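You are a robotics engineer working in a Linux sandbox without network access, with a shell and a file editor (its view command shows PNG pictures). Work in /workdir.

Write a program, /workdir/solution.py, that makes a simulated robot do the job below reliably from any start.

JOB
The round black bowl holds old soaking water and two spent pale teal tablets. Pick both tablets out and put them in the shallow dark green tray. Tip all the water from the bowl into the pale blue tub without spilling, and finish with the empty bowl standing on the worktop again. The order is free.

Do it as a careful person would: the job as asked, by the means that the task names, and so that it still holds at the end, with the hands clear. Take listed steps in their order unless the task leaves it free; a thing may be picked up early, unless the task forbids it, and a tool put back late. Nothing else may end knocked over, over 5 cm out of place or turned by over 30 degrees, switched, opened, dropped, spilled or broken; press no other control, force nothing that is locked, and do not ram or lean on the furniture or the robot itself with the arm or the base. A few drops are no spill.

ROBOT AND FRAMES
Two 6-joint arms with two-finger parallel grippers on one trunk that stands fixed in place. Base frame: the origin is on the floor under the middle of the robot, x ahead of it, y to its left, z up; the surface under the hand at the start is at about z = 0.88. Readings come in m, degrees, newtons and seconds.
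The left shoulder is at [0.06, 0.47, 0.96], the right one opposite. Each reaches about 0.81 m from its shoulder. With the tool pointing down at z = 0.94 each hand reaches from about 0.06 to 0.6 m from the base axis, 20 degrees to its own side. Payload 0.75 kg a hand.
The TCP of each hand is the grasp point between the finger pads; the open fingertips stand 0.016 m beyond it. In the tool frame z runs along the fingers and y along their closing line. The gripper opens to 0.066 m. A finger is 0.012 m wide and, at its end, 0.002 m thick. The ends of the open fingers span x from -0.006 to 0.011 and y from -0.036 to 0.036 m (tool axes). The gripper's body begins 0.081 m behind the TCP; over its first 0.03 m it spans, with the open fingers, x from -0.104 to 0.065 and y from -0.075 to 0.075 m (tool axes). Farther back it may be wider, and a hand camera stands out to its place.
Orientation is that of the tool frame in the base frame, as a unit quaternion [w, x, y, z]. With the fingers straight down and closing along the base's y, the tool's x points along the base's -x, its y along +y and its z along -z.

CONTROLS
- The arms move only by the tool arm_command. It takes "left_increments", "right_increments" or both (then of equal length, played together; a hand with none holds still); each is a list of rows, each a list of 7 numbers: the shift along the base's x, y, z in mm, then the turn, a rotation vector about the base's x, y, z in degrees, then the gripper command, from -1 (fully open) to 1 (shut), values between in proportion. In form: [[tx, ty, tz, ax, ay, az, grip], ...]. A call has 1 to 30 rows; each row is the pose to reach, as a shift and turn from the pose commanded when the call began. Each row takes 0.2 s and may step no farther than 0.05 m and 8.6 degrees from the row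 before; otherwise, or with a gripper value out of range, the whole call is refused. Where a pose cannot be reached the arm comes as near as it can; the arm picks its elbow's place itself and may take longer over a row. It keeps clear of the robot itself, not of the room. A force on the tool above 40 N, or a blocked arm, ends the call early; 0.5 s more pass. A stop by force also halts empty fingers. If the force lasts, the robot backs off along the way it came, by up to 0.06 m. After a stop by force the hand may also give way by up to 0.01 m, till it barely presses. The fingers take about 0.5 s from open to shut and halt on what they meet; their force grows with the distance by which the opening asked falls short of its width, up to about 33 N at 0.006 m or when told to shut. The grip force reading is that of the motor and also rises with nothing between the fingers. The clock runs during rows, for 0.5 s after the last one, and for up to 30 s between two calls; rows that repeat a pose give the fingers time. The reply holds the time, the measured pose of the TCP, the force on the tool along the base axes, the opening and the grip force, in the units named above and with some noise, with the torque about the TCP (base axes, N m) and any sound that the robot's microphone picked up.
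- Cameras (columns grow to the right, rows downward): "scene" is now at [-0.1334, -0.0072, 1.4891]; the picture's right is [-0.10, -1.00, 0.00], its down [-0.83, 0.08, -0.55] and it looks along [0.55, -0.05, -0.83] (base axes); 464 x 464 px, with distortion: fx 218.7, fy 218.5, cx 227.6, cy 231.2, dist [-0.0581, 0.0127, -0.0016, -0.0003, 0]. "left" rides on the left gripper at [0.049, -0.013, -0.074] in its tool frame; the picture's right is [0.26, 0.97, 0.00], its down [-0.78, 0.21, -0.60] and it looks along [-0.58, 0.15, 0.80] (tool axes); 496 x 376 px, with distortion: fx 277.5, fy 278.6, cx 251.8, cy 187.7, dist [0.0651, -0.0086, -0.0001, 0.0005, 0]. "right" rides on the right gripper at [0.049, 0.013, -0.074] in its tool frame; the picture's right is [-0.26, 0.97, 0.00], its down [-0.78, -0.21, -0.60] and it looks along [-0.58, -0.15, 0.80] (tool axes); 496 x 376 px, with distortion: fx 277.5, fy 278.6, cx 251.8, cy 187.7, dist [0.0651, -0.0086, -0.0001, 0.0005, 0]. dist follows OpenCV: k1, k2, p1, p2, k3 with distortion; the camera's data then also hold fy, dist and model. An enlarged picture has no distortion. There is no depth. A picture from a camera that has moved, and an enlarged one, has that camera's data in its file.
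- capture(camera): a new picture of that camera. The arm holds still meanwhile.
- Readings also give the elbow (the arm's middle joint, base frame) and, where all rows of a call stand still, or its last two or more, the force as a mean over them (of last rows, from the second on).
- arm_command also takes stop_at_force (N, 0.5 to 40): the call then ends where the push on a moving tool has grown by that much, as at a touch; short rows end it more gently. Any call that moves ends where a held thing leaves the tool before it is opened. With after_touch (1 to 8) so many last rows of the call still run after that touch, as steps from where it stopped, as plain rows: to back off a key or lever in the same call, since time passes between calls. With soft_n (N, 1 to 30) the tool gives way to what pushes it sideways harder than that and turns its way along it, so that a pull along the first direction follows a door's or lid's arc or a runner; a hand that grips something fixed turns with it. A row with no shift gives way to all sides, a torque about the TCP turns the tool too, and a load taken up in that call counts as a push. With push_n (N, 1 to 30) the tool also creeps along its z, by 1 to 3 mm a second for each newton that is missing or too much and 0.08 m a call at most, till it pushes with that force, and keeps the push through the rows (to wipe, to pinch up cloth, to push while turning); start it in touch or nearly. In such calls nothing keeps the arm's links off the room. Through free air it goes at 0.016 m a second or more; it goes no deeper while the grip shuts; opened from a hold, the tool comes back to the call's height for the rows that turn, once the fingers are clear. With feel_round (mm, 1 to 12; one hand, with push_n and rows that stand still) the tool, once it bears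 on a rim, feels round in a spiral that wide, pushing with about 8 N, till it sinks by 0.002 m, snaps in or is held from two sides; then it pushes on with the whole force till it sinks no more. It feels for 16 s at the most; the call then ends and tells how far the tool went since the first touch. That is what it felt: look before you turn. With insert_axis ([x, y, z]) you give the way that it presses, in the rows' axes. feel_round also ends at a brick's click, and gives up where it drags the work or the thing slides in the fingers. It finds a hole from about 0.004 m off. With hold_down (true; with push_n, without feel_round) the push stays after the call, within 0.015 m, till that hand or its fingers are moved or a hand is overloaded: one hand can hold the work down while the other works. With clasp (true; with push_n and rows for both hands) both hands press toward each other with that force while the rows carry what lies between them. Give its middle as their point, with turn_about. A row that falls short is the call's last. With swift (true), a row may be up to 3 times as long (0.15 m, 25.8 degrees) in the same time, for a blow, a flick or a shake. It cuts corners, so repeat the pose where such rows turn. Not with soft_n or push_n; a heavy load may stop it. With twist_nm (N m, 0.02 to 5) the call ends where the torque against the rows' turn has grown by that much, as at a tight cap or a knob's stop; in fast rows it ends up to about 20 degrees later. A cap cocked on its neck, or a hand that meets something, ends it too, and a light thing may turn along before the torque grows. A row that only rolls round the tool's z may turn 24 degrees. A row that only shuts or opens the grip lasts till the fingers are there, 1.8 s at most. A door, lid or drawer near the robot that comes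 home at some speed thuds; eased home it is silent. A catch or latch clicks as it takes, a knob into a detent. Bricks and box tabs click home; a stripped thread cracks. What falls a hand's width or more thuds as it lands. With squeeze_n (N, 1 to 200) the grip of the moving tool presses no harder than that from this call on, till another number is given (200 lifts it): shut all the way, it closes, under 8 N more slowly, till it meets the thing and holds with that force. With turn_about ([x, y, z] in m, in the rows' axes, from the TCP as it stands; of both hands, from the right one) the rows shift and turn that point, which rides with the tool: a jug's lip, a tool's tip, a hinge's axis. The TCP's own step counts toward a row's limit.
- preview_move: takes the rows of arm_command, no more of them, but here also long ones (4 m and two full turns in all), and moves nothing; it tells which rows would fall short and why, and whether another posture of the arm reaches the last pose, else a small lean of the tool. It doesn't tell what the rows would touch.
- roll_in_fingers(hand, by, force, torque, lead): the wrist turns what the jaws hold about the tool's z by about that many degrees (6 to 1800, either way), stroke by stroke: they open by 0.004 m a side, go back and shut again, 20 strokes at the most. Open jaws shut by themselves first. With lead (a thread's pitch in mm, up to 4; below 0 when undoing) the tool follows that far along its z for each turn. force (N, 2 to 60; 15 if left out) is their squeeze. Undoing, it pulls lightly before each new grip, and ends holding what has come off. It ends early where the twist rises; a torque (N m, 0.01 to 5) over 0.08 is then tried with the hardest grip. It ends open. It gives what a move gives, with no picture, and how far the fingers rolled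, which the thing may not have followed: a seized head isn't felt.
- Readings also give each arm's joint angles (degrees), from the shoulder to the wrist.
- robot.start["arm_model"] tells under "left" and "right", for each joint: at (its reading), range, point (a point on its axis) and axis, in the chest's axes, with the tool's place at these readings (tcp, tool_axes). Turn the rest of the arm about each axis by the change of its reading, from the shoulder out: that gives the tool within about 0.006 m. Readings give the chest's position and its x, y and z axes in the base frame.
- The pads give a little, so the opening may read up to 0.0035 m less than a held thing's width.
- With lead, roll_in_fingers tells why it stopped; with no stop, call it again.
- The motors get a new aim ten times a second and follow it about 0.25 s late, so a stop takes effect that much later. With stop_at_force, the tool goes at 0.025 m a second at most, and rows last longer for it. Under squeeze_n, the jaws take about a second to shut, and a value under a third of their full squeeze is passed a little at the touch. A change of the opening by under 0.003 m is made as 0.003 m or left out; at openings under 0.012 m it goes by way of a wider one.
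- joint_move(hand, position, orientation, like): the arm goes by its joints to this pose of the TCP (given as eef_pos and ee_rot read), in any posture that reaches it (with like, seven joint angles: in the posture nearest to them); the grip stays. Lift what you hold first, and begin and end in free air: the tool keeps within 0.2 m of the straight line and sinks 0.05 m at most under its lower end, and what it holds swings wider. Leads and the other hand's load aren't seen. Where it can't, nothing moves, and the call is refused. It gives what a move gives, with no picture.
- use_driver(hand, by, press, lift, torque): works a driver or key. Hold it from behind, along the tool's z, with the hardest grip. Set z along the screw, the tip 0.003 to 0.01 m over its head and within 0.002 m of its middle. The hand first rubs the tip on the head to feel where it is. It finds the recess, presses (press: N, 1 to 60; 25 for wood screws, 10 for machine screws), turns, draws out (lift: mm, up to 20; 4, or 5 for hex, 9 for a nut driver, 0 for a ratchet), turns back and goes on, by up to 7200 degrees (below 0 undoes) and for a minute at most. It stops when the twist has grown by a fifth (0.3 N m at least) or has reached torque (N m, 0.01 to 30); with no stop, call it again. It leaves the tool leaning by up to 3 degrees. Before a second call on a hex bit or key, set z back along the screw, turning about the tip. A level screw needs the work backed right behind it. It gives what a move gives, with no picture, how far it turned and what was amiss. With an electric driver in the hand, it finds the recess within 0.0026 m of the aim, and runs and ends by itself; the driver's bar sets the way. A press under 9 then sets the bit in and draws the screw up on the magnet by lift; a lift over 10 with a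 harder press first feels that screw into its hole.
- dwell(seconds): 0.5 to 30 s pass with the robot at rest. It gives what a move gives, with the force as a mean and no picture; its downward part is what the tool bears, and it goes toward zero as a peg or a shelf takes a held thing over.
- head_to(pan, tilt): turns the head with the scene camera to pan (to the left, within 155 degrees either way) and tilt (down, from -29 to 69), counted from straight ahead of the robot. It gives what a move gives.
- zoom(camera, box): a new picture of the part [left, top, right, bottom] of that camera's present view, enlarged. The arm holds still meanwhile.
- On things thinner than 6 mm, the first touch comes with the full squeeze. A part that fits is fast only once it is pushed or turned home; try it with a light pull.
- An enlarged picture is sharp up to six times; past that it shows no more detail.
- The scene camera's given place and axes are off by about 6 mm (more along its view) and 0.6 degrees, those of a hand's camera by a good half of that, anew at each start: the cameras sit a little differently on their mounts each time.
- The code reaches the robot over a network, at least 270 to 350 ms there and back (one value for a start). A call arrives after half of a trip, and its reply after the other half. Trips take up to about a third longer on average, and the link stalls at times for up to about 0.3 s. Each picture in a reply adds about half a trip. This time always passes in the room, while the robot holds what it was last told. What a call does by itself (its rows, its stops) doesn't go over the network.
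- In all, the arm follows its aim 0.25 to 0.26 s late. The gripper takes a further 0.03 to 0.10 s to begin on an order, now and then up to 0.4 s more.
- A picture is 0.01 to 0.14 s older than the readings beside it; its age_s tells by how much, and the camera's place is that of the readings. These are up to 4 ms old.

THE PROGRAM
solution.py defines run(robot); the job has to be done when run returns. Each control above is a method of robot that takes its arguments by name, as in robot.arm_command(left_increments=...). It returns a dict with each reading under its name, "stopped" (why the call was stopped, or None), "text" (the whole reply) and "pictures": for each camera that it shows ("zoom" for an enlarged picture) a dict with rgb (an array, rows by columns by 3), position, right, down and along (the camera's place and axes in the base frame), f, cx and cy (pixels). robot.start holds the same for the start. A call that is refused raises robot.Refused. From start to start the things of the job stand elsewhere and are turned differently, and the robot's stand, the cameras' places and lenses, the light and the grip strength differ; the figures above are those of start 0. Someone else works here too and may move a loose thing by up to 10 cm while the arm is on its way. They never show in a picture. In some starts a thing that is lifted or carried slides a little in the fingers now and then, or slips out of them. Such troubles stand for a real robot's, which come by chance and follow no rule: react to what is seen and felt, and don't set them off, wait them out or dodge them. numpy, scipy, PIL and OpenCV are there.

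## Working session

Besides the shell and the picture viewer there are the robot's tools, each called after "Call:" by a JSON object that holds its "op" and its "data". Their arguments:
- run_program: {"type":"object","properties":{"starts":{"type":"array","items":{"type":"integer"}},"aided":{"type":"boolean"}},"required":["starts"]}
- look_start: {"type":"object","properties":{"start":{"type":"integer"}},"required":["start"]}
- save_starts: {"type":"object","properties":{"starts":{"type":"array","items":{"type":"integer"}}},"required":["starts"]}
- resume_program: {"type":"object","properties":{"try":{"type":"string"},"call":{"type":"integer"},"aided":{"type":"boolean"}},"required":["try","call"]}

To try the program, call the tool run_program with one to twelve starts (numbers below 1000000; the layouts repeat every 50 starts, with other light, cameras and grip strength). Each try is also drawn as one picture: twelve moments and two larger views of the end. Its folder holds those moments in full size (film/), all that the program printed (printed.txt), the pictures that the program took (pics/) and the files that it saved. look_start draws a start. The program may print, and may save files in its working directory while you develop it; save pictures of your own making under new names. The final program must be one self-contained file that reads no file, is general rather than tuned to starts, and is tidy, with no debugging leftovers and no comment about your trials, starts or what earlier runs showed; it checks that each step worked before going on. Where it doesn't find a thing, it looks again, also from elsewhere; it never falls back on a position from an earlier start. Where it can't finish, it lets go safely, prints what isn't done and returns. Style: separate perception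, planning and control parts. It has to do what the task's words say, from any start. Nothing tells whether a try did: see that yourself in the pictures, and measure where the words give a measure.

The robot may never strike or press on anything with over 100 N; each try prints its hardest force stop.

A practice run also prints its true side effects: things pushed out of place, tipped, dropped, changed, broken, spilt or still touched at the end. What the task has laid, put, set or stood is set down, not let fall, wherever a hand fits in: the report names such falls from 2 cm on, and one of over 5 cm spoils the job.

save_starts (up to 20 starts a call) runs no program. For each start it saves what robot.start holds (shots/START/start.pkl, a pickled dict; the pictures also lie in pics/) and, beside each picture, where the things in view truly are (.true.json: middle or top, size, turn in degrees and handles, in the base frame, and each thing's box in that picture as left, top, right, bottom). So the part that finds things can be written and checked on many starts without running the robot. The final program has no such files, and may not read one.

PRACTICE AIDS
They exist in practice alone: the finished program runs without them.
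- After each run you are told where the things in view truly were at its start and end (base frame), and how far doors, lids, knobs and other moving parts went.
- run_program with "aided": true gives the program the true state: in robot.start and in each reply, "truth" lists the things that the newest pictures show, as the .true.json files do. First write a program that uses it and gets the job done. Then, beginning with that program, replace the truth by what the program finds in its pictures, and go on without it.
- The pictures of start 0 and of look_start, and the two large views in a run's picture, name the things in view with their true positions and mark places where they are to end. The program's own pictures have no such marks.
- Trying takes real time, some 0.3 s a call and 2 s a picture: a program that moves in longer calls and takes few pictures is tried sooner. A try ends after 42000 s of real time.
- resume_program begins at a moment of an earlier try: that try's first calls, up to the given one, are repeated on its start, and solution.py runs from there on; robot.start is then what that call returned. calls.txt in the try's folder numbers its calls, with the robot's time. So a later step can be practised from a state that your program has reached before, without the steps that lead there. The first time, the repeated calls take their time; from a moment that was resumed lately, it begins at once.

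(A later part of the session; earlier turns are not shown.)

View /workdir/dev/v.png

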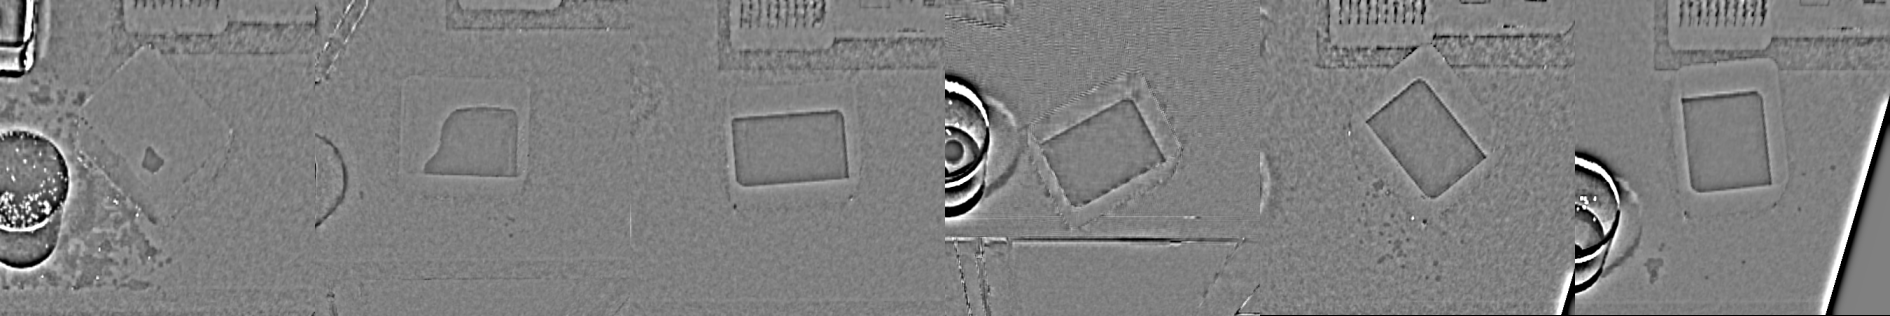

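```bash
cd /workdir/dev; wc -l p*.py
```

```text
  112 p0_head.py
  436 p1_perception.py
  423 p2_planning.py
  583 p3_control.py
   10 pics.py
   21 ps.py
 1585 total
```

```bash
cd /workdir/dev; cat p0_head.py p2_planning.py
```

```text
"""Move two tablets from a bowl of water to a tray, empty the bowl into a tub, and stand it back.

Perception: the scene camera maps the worktop. A hand camera matches the worktop's speckle against
that map, which tells where the hand truly is; things are found by fitting their outlines.
Planning: grasps and the pour are chosen among candidates by reach and clearance.
Control: moves are closed on the readings, and every step is checked before the next one.
"""
import contextlib
import copy
import functools
import itertools
from dataclasses import dataclass

import cv2
import numpy as np
from scipy import ndimage
from scipy.optimize import least_squares
from scipy.spatial.transform import Rotation

# Sizes are in metres and angles in degrees.
WORKTOP = 0.88
FLOOR = 0.005                       # thickness of a vessel's floor
BOWL_RADIUS, BOWL_FOOT_RADIUS, BOWL_HEIGHT, WALL = 0.0515, 0.0425, 0.061, 0.002
TABLET_RADIUS, TABLET_HEIGHT = 0.012, 0.007
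BOX_SIZES = {"tray": (0.11, 0.12, 0.03), "tub": (0.14, 0.11, 0.035)}
FULL_GAP = 0.066
TIP = np.array([0.0036, 0.0, 0.016])   # middle of the fingertips in the tool frame
AHEAD, LEFT, UP = np.eye(3)
HANDS, VESSELS = ("left", "right"), ("bowl", "tray", "tub")


class Trouble(Exception):
    """A step did not work."""


def unit(v):
    return v / np.maximum(np.linalg.norm(v, axis=-1, keepdims=True), 1e-9)


def heading(angle):
    angle = np.radians(angle)
    return np.stack([np.cos(angle), np.sin(angle), np.zeros_like(angle)], -1)


def bearing(v):
    return np.degrees(np.arctan2(v[..., 1], v[..., 0]))


def wrap(angle):
    return (angle + 180) % 360 - 180


def turn(axis, angle):
    """Rotation matrices about an axis; axis and angle may be arrays."""
    vectors = np.radians(angle)[..., None] * np.asarray(axis, float)
    return Rotation.from_rotvec(vectors.reshape(-1, 3)).as_matrix().reshape(*vectors.shape, 3)


def turn_between(start, end):
    """Rotation vector, in degrees, that takes one orientation to another."""
    return Rotation.from_matrix(end @ start.T).as_rotvec(degrees=True)


def combinations(*choices):
    """One flat array per list of choices, which together run through all combinations."""
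    return [values.ravel() for values in np.meshgrid(*choices, indexing="ij")]


@dataclass
class Pose:
    """A position with axes, or a whole array of them."""
    position: np.ndarray
    axes: np.ndarray

    def __matmul__(self, other):
        return Pose(self.position + (self.axes @ other.position[..., None])[..., 0], self.axes @ other.axes)

    def __getitem__(self, index):
        return Pose(self.position[index], self.axes[index])

    def apply(self, points):
        origin = self.position if self.position.ndim == 1 else self.position[..., None, :]
        return points @ np.swapaxes(self.axes, -1, -2) + origin

    def inverse(self):
        back = np.swapaxes(self.axes, -1, -2)
        return Pose(-(back @ self.position[..., None])[..., 0], back)

    def moved(self, shift=(0, 0, 0), rotation=(0, 0, 0)):
        return Pose(self.position + shift, turn(rotation, 1) @ self.axes)

    def backed(self, distance):
        return Pose(self.position - distance * self.axes[..., 2], self.axes)


def tip_pose(tip, axes):
    """Tool pose that has the fingertips at a point."""
    return Pose(tip - axes @ TIP, axes)


def read_pose(reply, hand):
    w, x, y, z = reply[hand + "_ee_rot"]
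    return Pose(np.array(reply[hand + "_eef_pos"]), Rotation.from_quat([x, y, z, w]).as_matrix())


def finger_points(gap, side, lengths):
    """Corners of one wedge-shaped finger's cross-sections at these distances from its tip."""
    return np.array([[x, side * (gap / 2 + depth), TIP[2] - s] for s in lengths
                     for x in (TIP[0] - 0.005 - 0.334 * s, TIP[0] + 0.005 + 0.211 * s)
                     for depth in (0.086 * s, 0.0017 + 0.402 * s)])




# ------------------------------------------------------------------------------------ planning

SHOULDERS = {"left": np.array([0.06, 0.47, 0.96]), "right": np.array([0.06, -0.47, 0.96])}
UPPER_ARM, FOREARM, HAND_LENGTH, STRETCH = 0.306, 0.3, 0.2, 0.588
DOWN = np.diag([-1.0, 1.0, -1.0])
TABLET_GAP, RIM_GAP = 0.032, 0.026      # how wide the fingers open for a grasp
PINCH_DEPTH = 0.024                     # how far the fingertips reach below the bowl's rim
RIM_LEVEL = WORKTOP + BOWL_HEIGHT
CARRY_LEVEL = WORKTOP + 0.075           # the underside of a carried bowl passes over tray and tub
SKIM_LEVEL = WORKTOP + 0.04             # a tablet is carried low, so that it has not far to fall
TAPER = np.degrees(np.arctan2(BOWL_RADIUS - BOWL_FOOT_RADIUS, BOWL_HEIGHT))
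TILTS = np.arange(0.0, 103.0, 3.0)
READY = 10                              # index of a tilt at which no water runs yet
FLOWING = (TILTS > 55) & (TILTS < 90)
LIP = np.array([BOWL_RADIUS, 0, BOWL_HEIGHT])
BOWL_SKIN = np.linspace(*np.split(SHAPES["bowl"], 2), 5).reshape(-1, 3)
HAND_BODY = np.vstack([np.stack(combinations(*block), -1) for block in (
    ((-0.03, 0.03), (-0.08, -0.04, 0, 0.04, 0.08), (-0.081, -0.115)),       # rail
    ((0.067,), (-0.026, 0, 0.026), (-0.079, -0.105)),                       # camera
    ((-0.11, -0.07), (-0.03, 0.03), (-0.1, -0.17)),                         # bracket
    ((-0.04, 0.04), (-0.04, 0.04), (-0.15, -0.2, -0.24)))])                 # wrist


def tool_axes(yaw, lean=0.0, bank=0.0):
    """Fingers that close across the heading yaw, tipped from straight down towards it by lean."""
    return turn(UP, yaw) @ turn(LEFT, -np.asarray(lean)) @ turn(AHEAD, bank) @ DOWN


def lean_of(pose):
    return np.degrees(np.arcsin(-pose.axes[2, 0]))


def both_fingers(gap, spacing):
    return np.vstack([finger_points(gap, side, np.arange(0, 0.08, spacing)) for side in (-1, 1)])


def swing(start, end):
    """Rotation vector, in degrees, of the shortest turn from one direction to another."""
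    return unit(np.cross(start, end)) * np.degrees(np.arccos(np.clip(start @ end, -1, 1)))


def glide(start, end, step, step_angle):
    """Poses from start to end in even steps."""
    shift, rotation = end.position - start.position, turn_between(start.axes, end.axes)
    count = np.ceil(max(np.linalg.norm(shift) / step, np.linalg.norm(rotation) / step_angle, 1))
    return [start.moved(share * shift, share * rotation) for share in np.arange(1, count + 1) / count]


def cheapest_path(cost, start):
    """Cells of a table of costs, whose columns wrap round, from a column of the first row to the last row's first."""
    moves = np.array([(1, 0), (1, 1), (1, -1), (0, 1), (0, -1)])
    to_go = np.full((len(cost) + 1, cost.shape[1]), np.inf)
    to_go[-2, 0] = 0
    for _ in range(sum(cost.shape)):
        options = np.array([np.roll(to_go, -move, (0, 1))[:-1] + np.hypot(*move) * cost for move in moves])
        to_go[:-1] = np.minimum(to_go[:-1], options.min(0))
    cells = [(0, start)]
    while to_go[cells[-1]] > 0:
        cells.append(tuple((cells[-1] + moves[options[:, cells[-1][0], cells[-1][1]].argmin()]) % to_go.shape))
    return tuple(np.transpose(cells))


class Reach:
    """What an arm can reach, reckoned from its build."""

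    def __init__(self, hand):
        self.shoulder = SHOULDERS[hand]

    def span(self, poses):
        """The wrist's place, counted from the shoulder."""
        return poses.position - HAND_LENGTH * poses.axes[..., 2] - self.shoulder

    def elbow(self, span):
        """The elbow's place, counted from the shoulder."""
        length = np.linalg.norm(span, axis=-1, keepdims=True)
        along = (length ** 2 + UPPER_ARM ** 2 - FOREARM ** 2) / (2 * length)
        upward = np.cross(unit(span), unit(np.cross(UP, span)))
        return unit(span) * along + upward * np.sqrt(np.maximum(UPPER_ARM ** 2 - along ** 2, 0))

    def forearm(self, poses):
        """Points along the middle of the forearm."""
        span = self.span(poses)
        return self.shoulder + np.linspace(self.elbow(span), span, 8, axis=-2)

    def joint_axes(self, poses):
        """The axes about which shoulder and elbow bend, the forearm swivels and the wrist bends."""
        span = self.span(poses)
        forearm = unit(span - self.elbow(span))
        return unit(np.cross(UP, span)), forearm, unit(np.cross(forearm, poses.axes[..., 2]))

    def margin(self, poses):
        """How far, roughly in metres, the arm stays from its limits and from a straight wrist."""
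        def angle(sine, cosine):
            return np.degrees(np.arctan2(sine.sum(-1), cosine.sum(-1)))

        x, y, z = np.moveaxis(poses.axes, -1, 0)
        span, (side, forearm, hinge) = self.span(poses), self.joint_axes(poses)
        length, bend = np.linalg.norm(span, axis=-1), angle(np.cross(forearm, z) * hinge, forearm * z)
        swivel, roll = angle(z * side, z * np.cross(side, forearm)), angle(-x * hinge, y * hinge)
        degrees = np.min([bend - 20, 120 - bend, 150 - np.abs(swivel), 166 - np.abs(roll)], 0)
        return np.min([STRETCH - length, length - 0.2, self.elbow(span)[..., 2] - 0.06, 0.002 * degrees], 0)

    def pulled_in(self, poses, stretch=STRETCH + 0.001):
        """Poses, drawn level towards the shoulder where they would stretch the arm too far."""
        span = self.span(poses)
        level = span * [1, 1, 0]
        excess = np.linalg.norm(level, axis=-1) - np.sqrt(stretch ** 2 - span[..., 2] ** 2)
        return poses.moved(-unit(level) * np.maximum(excess, 0)[..., None])

    def route(self, start, end, step, pivot=TIP, lift=None):
        """Poses by which a pivot in the tool frame goes straight from start to end, raised by lift(poses).

        The hand turns about the vertical when, and whichever way round, its joints allow.
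        """
        def values(pose):
            yaw = bearing(turn(swing(pose.axes[:, 2], -UP), 1) @ -pose.axes[:, 0])
            return yaw, np.r_[pose.apply(pivot), turn_between(DOWN, turn(UP, -yaw) @ pose.axes)]

        (first_yaw, first), (last_yaw, last) = values(start), values(end)
        count = max(np.linalg.norm((last - first)[:3]) / step, np.linalg.norm((last - first)[3:]) / 3)
        blend = np.linspace(first, last, int(count) + 2)[:, None]
        axes = turn(UP, last_yaw + np.arange(0, 360, 4)) @ turn(blend[..., 3:], 1) @ DOWN
        poses = Pose(blend[..., :3] - axes @ pivot, axes)
        height = lift(poses) if lift else np.zeros(axes.shape[:2])
        poses = self.pulled_in(poses.moved(height[..., None] * UP))
        cost = 1 + 30 * height + np.exp(np.minimum(-self.margin(poses) / 0.0025, 12))
        return poses[cheapest_path(cost, round((first_yaw - last_yaw) / 4) % 90)]


class Calibration:
    """The error of an arm's readings: offsets of its six joints and of the map, fitted to its camera's looks."""

    LIKELY_OFFSETS = np.array([2, 2, 2, 5, 3, 4, 0.01, 0.01, 0.003])
    NOISE = np.array([0.002, 0.002, 0.002, 0.4, 0.4, 0.4])

    def __init__(self, hand):
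        self.reach, self.looks = Reach(hand), []
        self.offsets, self.unexplained = np.zeros(9), np.zeros(6)

    def effects(self, reading):
        """How each offset shifts and turns the tool."""
        span, (side, forearm, hinge) = self.reach.span(reading), self.reach.joint_axes(reading)
        axes = np.array([UP, side, side, forearm, hinge, reading.axes[:, 2]])
        joints = self.reach.shoulder + np.array([0 * span, 0 * span, self.reach.elbow(span), span, span, span])
        return np.c_[np.c_[np.radians(np.cross(axes, reading.position - joints)), axes].T, np.eye(6, 3)]

    def learn(self, reading, camera, mount):
        self.looks.append((reading, camera))
        pairs = [(read, seen @ mount.inverse()) for read, seen in self.looks]
        errors = [np.r_[true.position - read.position, turn_between(read.axes, true.axes)] for read, true in pairs]
        design = np.vstack([self.effects(read) / self.NOISE[:, None] for read, _ in pairs])
        self.offsets = np.linalg.solve(design.T @ design + np.diag(self.LIKELY_OFFSETS ** -2),
                                       design.T @ (errors / self.NOISE).ravel())
        self.unexplained = errors[-1] - self.effects(reading) @ self.offsets

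    def error(self, reading):
        return (self.effects(reading) @ self.offsets + self.unexplained).reshape(2, 3)

    def true(self, reading):
        return reading.moved(*self.error(reading))

    def as_read(self, pose):
        reading = pose
        for _ in range(3):
            reading = pose.moved(*-self.error(reading))
        return reading


class Scene:
    """Where the things stand, and the room that they leave for a hand."""

    def __init__(self, vessels, worktop):
        self.vessels, self.worktop, self.tablets, self.accounted = vessels, worktop, [], []
        self.account_for(vessels.values())

    def account_for(self, things):
        """Leaves some things that stand on the map out of the clutter."""
        self.accounted += things
        self.free = self.worktop.free(self.accounted)
        self.clutter = self.worktop.clutter_heights(self.free)

    def holder(self, point):
        """The name of the vessel that a point lies in or over, if any."""
        return next((name for name, vessel in self.vessels.items() if vessel.outside_by(point) < -0.005), None)

    def tablets_in(self, name):
        return [tablet for tablet in self.tablets if self.holder(tablet.foot) == name]

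    def note_tablets(self, name, found):
        """Takes over the tablets found in a vessel; those known there that were not seen keep their places."""
        unseen = self.tablets_in(name)
        for tablet in found[:len(unseen)]:
            unseen.remove(min(unseen, key=lambda known: known.distance(tablet.foot)))
        self.tablets = [tablet for tablet in self.tablets if self.holder(tablet.foot) != name] + found + unseen
        if name is None:
            self.account_for(found)

    def update(self, vessel):
        """Notes a vessel's new place, to which its tablets go along; tells how far it has moved."""
        shift = vessel.foot - self.vessels[vessel.name].foot
        for tablet in self.tablets_in(vessel.name):
            tablet.foot = tablet.foot + shift
        self.vessels[vessel.name] = vessel
        return np.linalg.norm(shift)

    def clearance(self, points, within=None, ignoring=()):
        """The least gap between each set of points and the things, from inside the vessel named within."""
        height, clutter = points[..., 2] - WORKTOP, COARSE.lookup(self.clutter, points)
        gaps = np.where(clutter > 0, height - clutter, 1.0)
        for name, vessel in self.vessels.items():
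            if name not in ignoring:
                over, beside = height - vessel.height, vessel.outside_by(points)
                if name == within:
                    beside = -beside - 2 * WALL + np.minimum(over, 0) * np.tan(np.radians(TAPER))
                gaps = np.minimum(gaps, np.maximum(beside, over))
        return gaps.min(-1)

    def lift_over(self, points, gap=0.012):
        """How far each set of points has to rise to pass over the things."""
        clutter = COARSE.lookup(self.clutter, points)
        heights = [vessel.height + gap - 2 * np.maximum(vessel.outside_by(points) - gap, 0) for vessel in self.vessels.values()]
        return np.maximum((WORKTOP + np.max([clutter, *heights], 0) - points[..., 2]).max(-1), 0)

    def body_clearance(self, poses, ignoring=()):
        points = poses.apply(HAND_BODY)
        return np.minimum(self.clearance(points, ignoring=ignoring), points[..., 2].min(-1) - WORKTOP)

    def tablet_clearance(self, points, but=None):
        gaps = [np.maximum(tablet.outside_by(points), points[..., 2] - tablet.foot[2] - TABLET_HEIGHT).min(-1)
                for tablet in self.tablets if tablet is not but]
        return np.min([np.ones(points.shape[:-2])] + gaps, 0)

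    def hidden_share(self, name, points):
        """How much of a vessel's rim each set of points, taken as balls, hides from the scene camera."""
        rim = self.worktop.covered(self.vessels[name].points[-24::2])
        gaps = np.linalg.norm(self.worktop.covered(points)[..., None, :] - rim, axis=-1)
        return (gaps.min(-2) < 0.04).mean(-1)

    def free_spots(self, radius, ignoring=()):
        """Spots of the worktop that are bare for a radius around."""
        spots = COARSE.at(WORKTOP)[ndimage.distance_transform_edt(self.free) * COARSE.step > radius + 0.012]
        gaps = [vessel.outside_by(spots) for name, vessel in self.vessels.items() if name not in ignoring]
        return spots[np.min(gaps + [tablet.outside_by(spots) - 0.03 for tablet in self.tablets_in(None)], 0) > radius]


@dataclass
class Choice:
    """The best of some candidate poses, if there is any."""
    pose: Pose = None
    score: float = -np.inf

    @classmethod
    def among(cls, poses, scores, allowed):
        if not np.any(allowed):
            return cls()
        index = np.argmax(np.where(allowed, scores, -np.inf))
        return cls(poses[index], scores[index])


def tips_at(poses, level):
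    """The poses straight along the fingers at which their tips are at a level."""
    return poses.backed(((level - (poses.position + poses.axes @ TIP)[..., 2]) / -poses.axes[..., 2, 2])[..., None])


def plan_look(reach, mount, target, distance, near=None):
    """A pose from which the hand camera looks down at a target, optionally with axes near given ones."""
    yaw, lean = combinations(np.arange(-160, 161, 10), np.arange(-20, 56, 5))
    axes = tool_axes(bearing(target - reach.shoulder) + yaw, lean)
    sight = unit(TIP + [0, 0, 0.045] - mount.position)
    poses = Pose(target - axes @ (mount.position + distance * sight), axes)
    lowest = poses.apply(both_fingers(FULL_GAP, 0.07))[..., 2].min(-1)
    poses = poses.moved(np.maximum(RIM_LEVEL + 0.035 - lowest, 0)[..., None] * UP)
    cost = np.abs(lean + 10) + 0.1 * np.abs(yaw)
    if near is not None:
        cost = Rotation.from_matrix(axes @ near.T).magnitude() + np.radians(1.2 * np.maximum(lean, 0))
    return Choice.among(poses, -cost, reach.margin(poses) > 0.005)


def plan_pick(scene, reach, tablet, near=None):
    """A grasp of a tablet whose fingers fit past the walls around it, optionally with axes near given ones."""
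    if near is None:
        axes = tool_axes(*combinations(np.arange(0, 360, 10), np.arange(-28, 41, 4), np.arange(-8, 9, 4)))
    else:
        axes = turn(np.stack(combinations(*[np.arange(-6, 7, 2)] * 2, np.arange(-12, 13, 4)), -1), 1) @ near
    grasps = tip_pose(tablet.foot + 0.002 * (UP + axes[..., 2]), axes)
    margin = np.minimum(reach.margin(grasps), reach.margin(tips_at(grasps, RIM_LEVEL + 0.012)))
    grasps, margin = grasps[margin > 0], margin[margin > 0]
    points = grasps.apply(both_fingers(TABLET_GAP, 0.005))
    room = np.min([scene.clearance(points, scene.holder(tablet.foot)), scene.tablet_clearance(points, but=tablet),
                   scene.body_clearance(grasps) - 0.01], 0)
    bank, slant, facing_robot = np.abs(grasps.axes[:, 2, 1]), 1 + grasps.axes[:, 2, 2], grasps.axes[:, 0, 0]
    scores = (np.minimum(room, 0.008) + 0.08 * np.minimum(margin, 0.03)
              - 0.02 * bank - 0.01 * slant - 0.001 * np.maximum(facing_robot, 0))
    return Choice.among(grasps, scores, room > (-0.001 if near is None else -0.003))


def holding_points(spacing):
    """Points of a held tablet and of the fingers on it."""
    return np.r_[both_fingers(TABLET_GAP + 0.004, spacing), ring(TABLET_RADIUS, TIP[2], 8)]


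def plan_place(scene, reach, spots, grasp):
    """Where, among spots in order of preference, and how the tablet taken with a grasp is let go."""
    index, yaw, lean = combinations(np.arange(len(spots)), np.arange(0, 360, 15), np.arange(-15, 51, 5))
    tipping, turning = np.abs(lean - lean_of(grasp)), np.abs(wrap(yaw - bearing(-grasp.axes[:, 0])))
    poses = tip_pose(spots[index] + np.outer(0.003 + 0.008 * np.sin(np.radians(tipping)), UP), tool_axes(yaw, lean))
    margin = np.minimum(reach.margin(poses), reach.margin(poses.moved(0.05 * UP)))
    cost = 0.000002 * tipping ** 2 + 0.00002 * turning + 0.002 * index / len(spots)
    poses, cost, margin = (values[margin > 0] for values in (poses, cost, margin))
    points = poses.apply(holding_points(0.01))
    room = np.min([scene.clearance(points, scene.holder(spots[0])), scene.tablet_clearance(points) + 0.006,
                   scene.body_clearance(poses)], 0)
    return Choice.among(poses, np.minimum(room, 0.018) + 0.2 * np.minimum(margin, 0.025) - cost, room > -0.03)


def tablet_route(scene, reach, start, end):
    """Poses by which a held tablet skims over the things to above a pose."""
    points = np.r_[holding_points(0.015), HAND_BODY]
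    start, end = [pose.moved((SKIM_LEVEL - pose.apply(TIP)[2]) * UP) for pose in (start, end)]
    return reach.route(start, end, 0.008, lift=lambda poses: scene.lift_over(poses.apply(points)))


def tray_spots(scene):
    """Spots on the tray's floor that are clear of the tablets there, from the middle outward."""
    offsets = np.stack(combinations(*[np.arange(-0.028, 0.029, 0.007)] * 2, [FLOOR]), -1)
    spots = scene.vessels["tray"].pose.apply(offsets[np.argsort(np.linalg.norm(offsets, axis=1))])
    gaps = np.min([np.ones(len(spots))] + [tablet.distance(spots) for tablet in scene.tablets_in("tray")], 0)
    return spots[gaps >= min(0.034, gaps.max())]


def pinch(side, lean):
    """The tool's pose, in the bowl's frame, for a pinch of the rim at bearing 0.

    side is 1 or -1 for the two ways round; lean tips the fingers along the rim.
    """
    axes = turn(LEFT, TAPER) @ tool_axes(-90.0 * side, lean)
    radius = BOWL_RADIUS - 1.5 * WALL - 0.5 * PINCH_DEPTH * np.tan(np.radians(TAPER))
    middle = np.array([radius, 0, BOWL_HEIGHT - 0.5 * PINCH_DEPTH])
    return tip_pose(middle + axes[:, 2] * 0.5 * PINCH_DEPTH / -axes[2, 2], axes)


def plan_standing(scene, reach, hold, spots, cost=0.0, towards=0.0, turns=np.arange(-180, 180, 10)):
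    """The pose of the bowl, standing on one of some spots, in which a hand with a hold has most room.

    Its bearing differs from towards by one of some turns, and rather by a small one.
    """
    index, angle = combinations(np.arange(len(spots)), turns)
    bowls = Pose(spots[index], turn(UP, towards + angle))
    tools = bowls @ hold
    margin = np.minimum(reach.margin(tools), reach.margin(tools.moved((PINCH_DEPTH + 0.012) * UP)))
    room = np.minimum(scene.body_clearance(tools, ["bowl"]),
                      scene.clearance(tools.apply(both_fingers(RIM_GAP, 0.02)), ignoring=["bowl"]) + 0.01)
    cost = np.broadcast_to(cost, len(spots))[index] + 0.00005 * np.abs(angle)
    return Choice.among(bowls, np.minimum(room, 0.025) + np.minimum(margin, 0.025) - cost, (room > 0.014) & (margin > 0))


def bowl_route(reach, hold, start, end):
    """Tool poses by which the bowl goes upright, at carrying height, from above one pose to above another."""
    start, end = [bowl.moved((CARRY_LEVEL - bowl.position[2]) * UP) @ hold for bowl in (start, end)]
    return reach.route(start, end, 0.012, pivot=hold.inverse().position)


def can_carry(reach, hold, start, end):
    return reach.margin(bowl_route(reach, hold, start, end)).min() > -0.004


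@functools.cache
def tipping_paths():
    """For each way to pour, the bowl's poses in the tub's frame as it tips with its lip as low as fits."""
    tub, towards = Thing("tub", np.zeros(3)), np.arange(0, 360, 15)[:, None, None]
    axes = turn(UP, towards) @ turn(LEFT, TILTS)
    spouts = np.arange(0, 0.041, 0.004)[:, None, None] * heading(towards)
    positions = spouts - axes @ LIP
    points = Pose(positions, axes).apply(BOWL_SKIN)
    dip = np.clip(2 * (-tub.outside_by(points) - 0.012), 0, tub.height - FLOOR) * (TILTS > TILTS[READY])[:, None]
    heights = (tub.height + 0.012 + 0.012 * (TILTS <= TILTS[READY])[:, None] - dip - points[..., 2]).max(-1)
    heights = np.maximum(heights, tub.height - 0.01)
    cost = heights[..., FLOWING].mean(-1) + (tub.outside_by(spouts[:, :, 0]) > -0.042)
    best = np.arange(len(cost)), cost.argmin(1)
    return Pose(positions[best] + heights[best][..., None] * UP, axes[:, 0])


def tipped_tools(reach, hold, bowls, tilts):
    """Tool poses for a tipped bowl. While it is nearly upright it keeps near the shoulder, which eases the wrist."""
    return reach.pulled_in(bowls @ hold, np.interp(tilts, TILTS[[0, READY - 1, READY]], [0.52, 0.575, 1.0]))


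def plan_pour(scene, reach, hold, towards=None):
    """The bowl's poses as it tips over the tub, with its lip low and the tub in the scene camera's sight.

    If the bowl has a bearing already, given as towards, pours that start near it are preferred.
    """
    paths = scene.vessels["tub"].pose @ tipping_paths()
    index, lip = combinations(np.arange(len(paths.position)), np.arange(75, 286, 15))
    bowls = Pose(paths.position[index], paths.axes[index] @ turn(UP, -lip[:, None]))
    bowls = tipped_tools(reach, hold, bowls, TILTS) @ hold.inverse()
    within_reach = reach.margin(bowls @ hold).min(-1) > 0
    bowls, lips = bowls[within_reach], paths.apply(LIP[None])[index[within_reach], :, 0]
    hand = (bowls @ hold).apply(np.r_[HAND_BODY, both_fingers(0, 0.035)])
    room = np.min([scene.clearance(hand, ignoring=["bowl"]), hand[..., 2].min(-1) - WORKTOP - 0.005,
                   scene.clearance(bowls.apply(SHAPES["bowl"][::4]), ignoring=["bowl", "tub"]) + 0.015], 0)
    extra = np.maximum(0.024 - room, 0)
    bowls = bowls.moved(extra[..., None] * UP)
    margin = reach.margin(bowls @ hold).min(-1)
    fall = (lips[..., 2] + extra)[:, FLOWING].mean(-1) - WORKTOP - FLOOR
    ready = bowls[:, READY]
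    hidden = scene.hidden_share("tub", np.hstack([ready.apply(0.6 * SHAPES["bowl"][::8]), (ready @ hold).apply(HAND_BODY),
                                                  reach.forearm(ready @ hold)]))
    turning = 0 if towards is None else np.abs(wrap(bearing(bowls.axes[:, 0, :, 0]) - towards))
    scores = np.minimum(margin, 0.03) - 3 * fall - 0.3 * extra.max(-1) - 0.06 * hidden ** 2 - 0.00003 * turning
    return Choice.among(bowls, scores, (margin > 0) & (fall < 0.05))


def righting_route(reach, hold, bowl):
    """Tool poses by which a tipped bowl comes upright about the lowest point of its rim, at carrying height."""
    rim = ring(BOWL_RADIUS, BOWL_HEIGHT)
    lip, back, shares = rim[bowl.apply(rim)[:, 2].argmin()], swing(bowl.axes[:, 2], UP), np.linspace(0.1, 1, 10)
    axes = turn(back, shares) @ bowl.axes
    bowls = Pose(bowl.apply(lip) - axes @ lip, axes)
    bowls = bowls.moved(np.maximum(CARRY_LEVEL - bowls.apply(SHAPES["bowl"])[..., 2].min(-1), 0)[:, None] * UP)
    return tipped_tools(reach, hold, bowls, np.linalg.norm(back) * (1 - shares))
```

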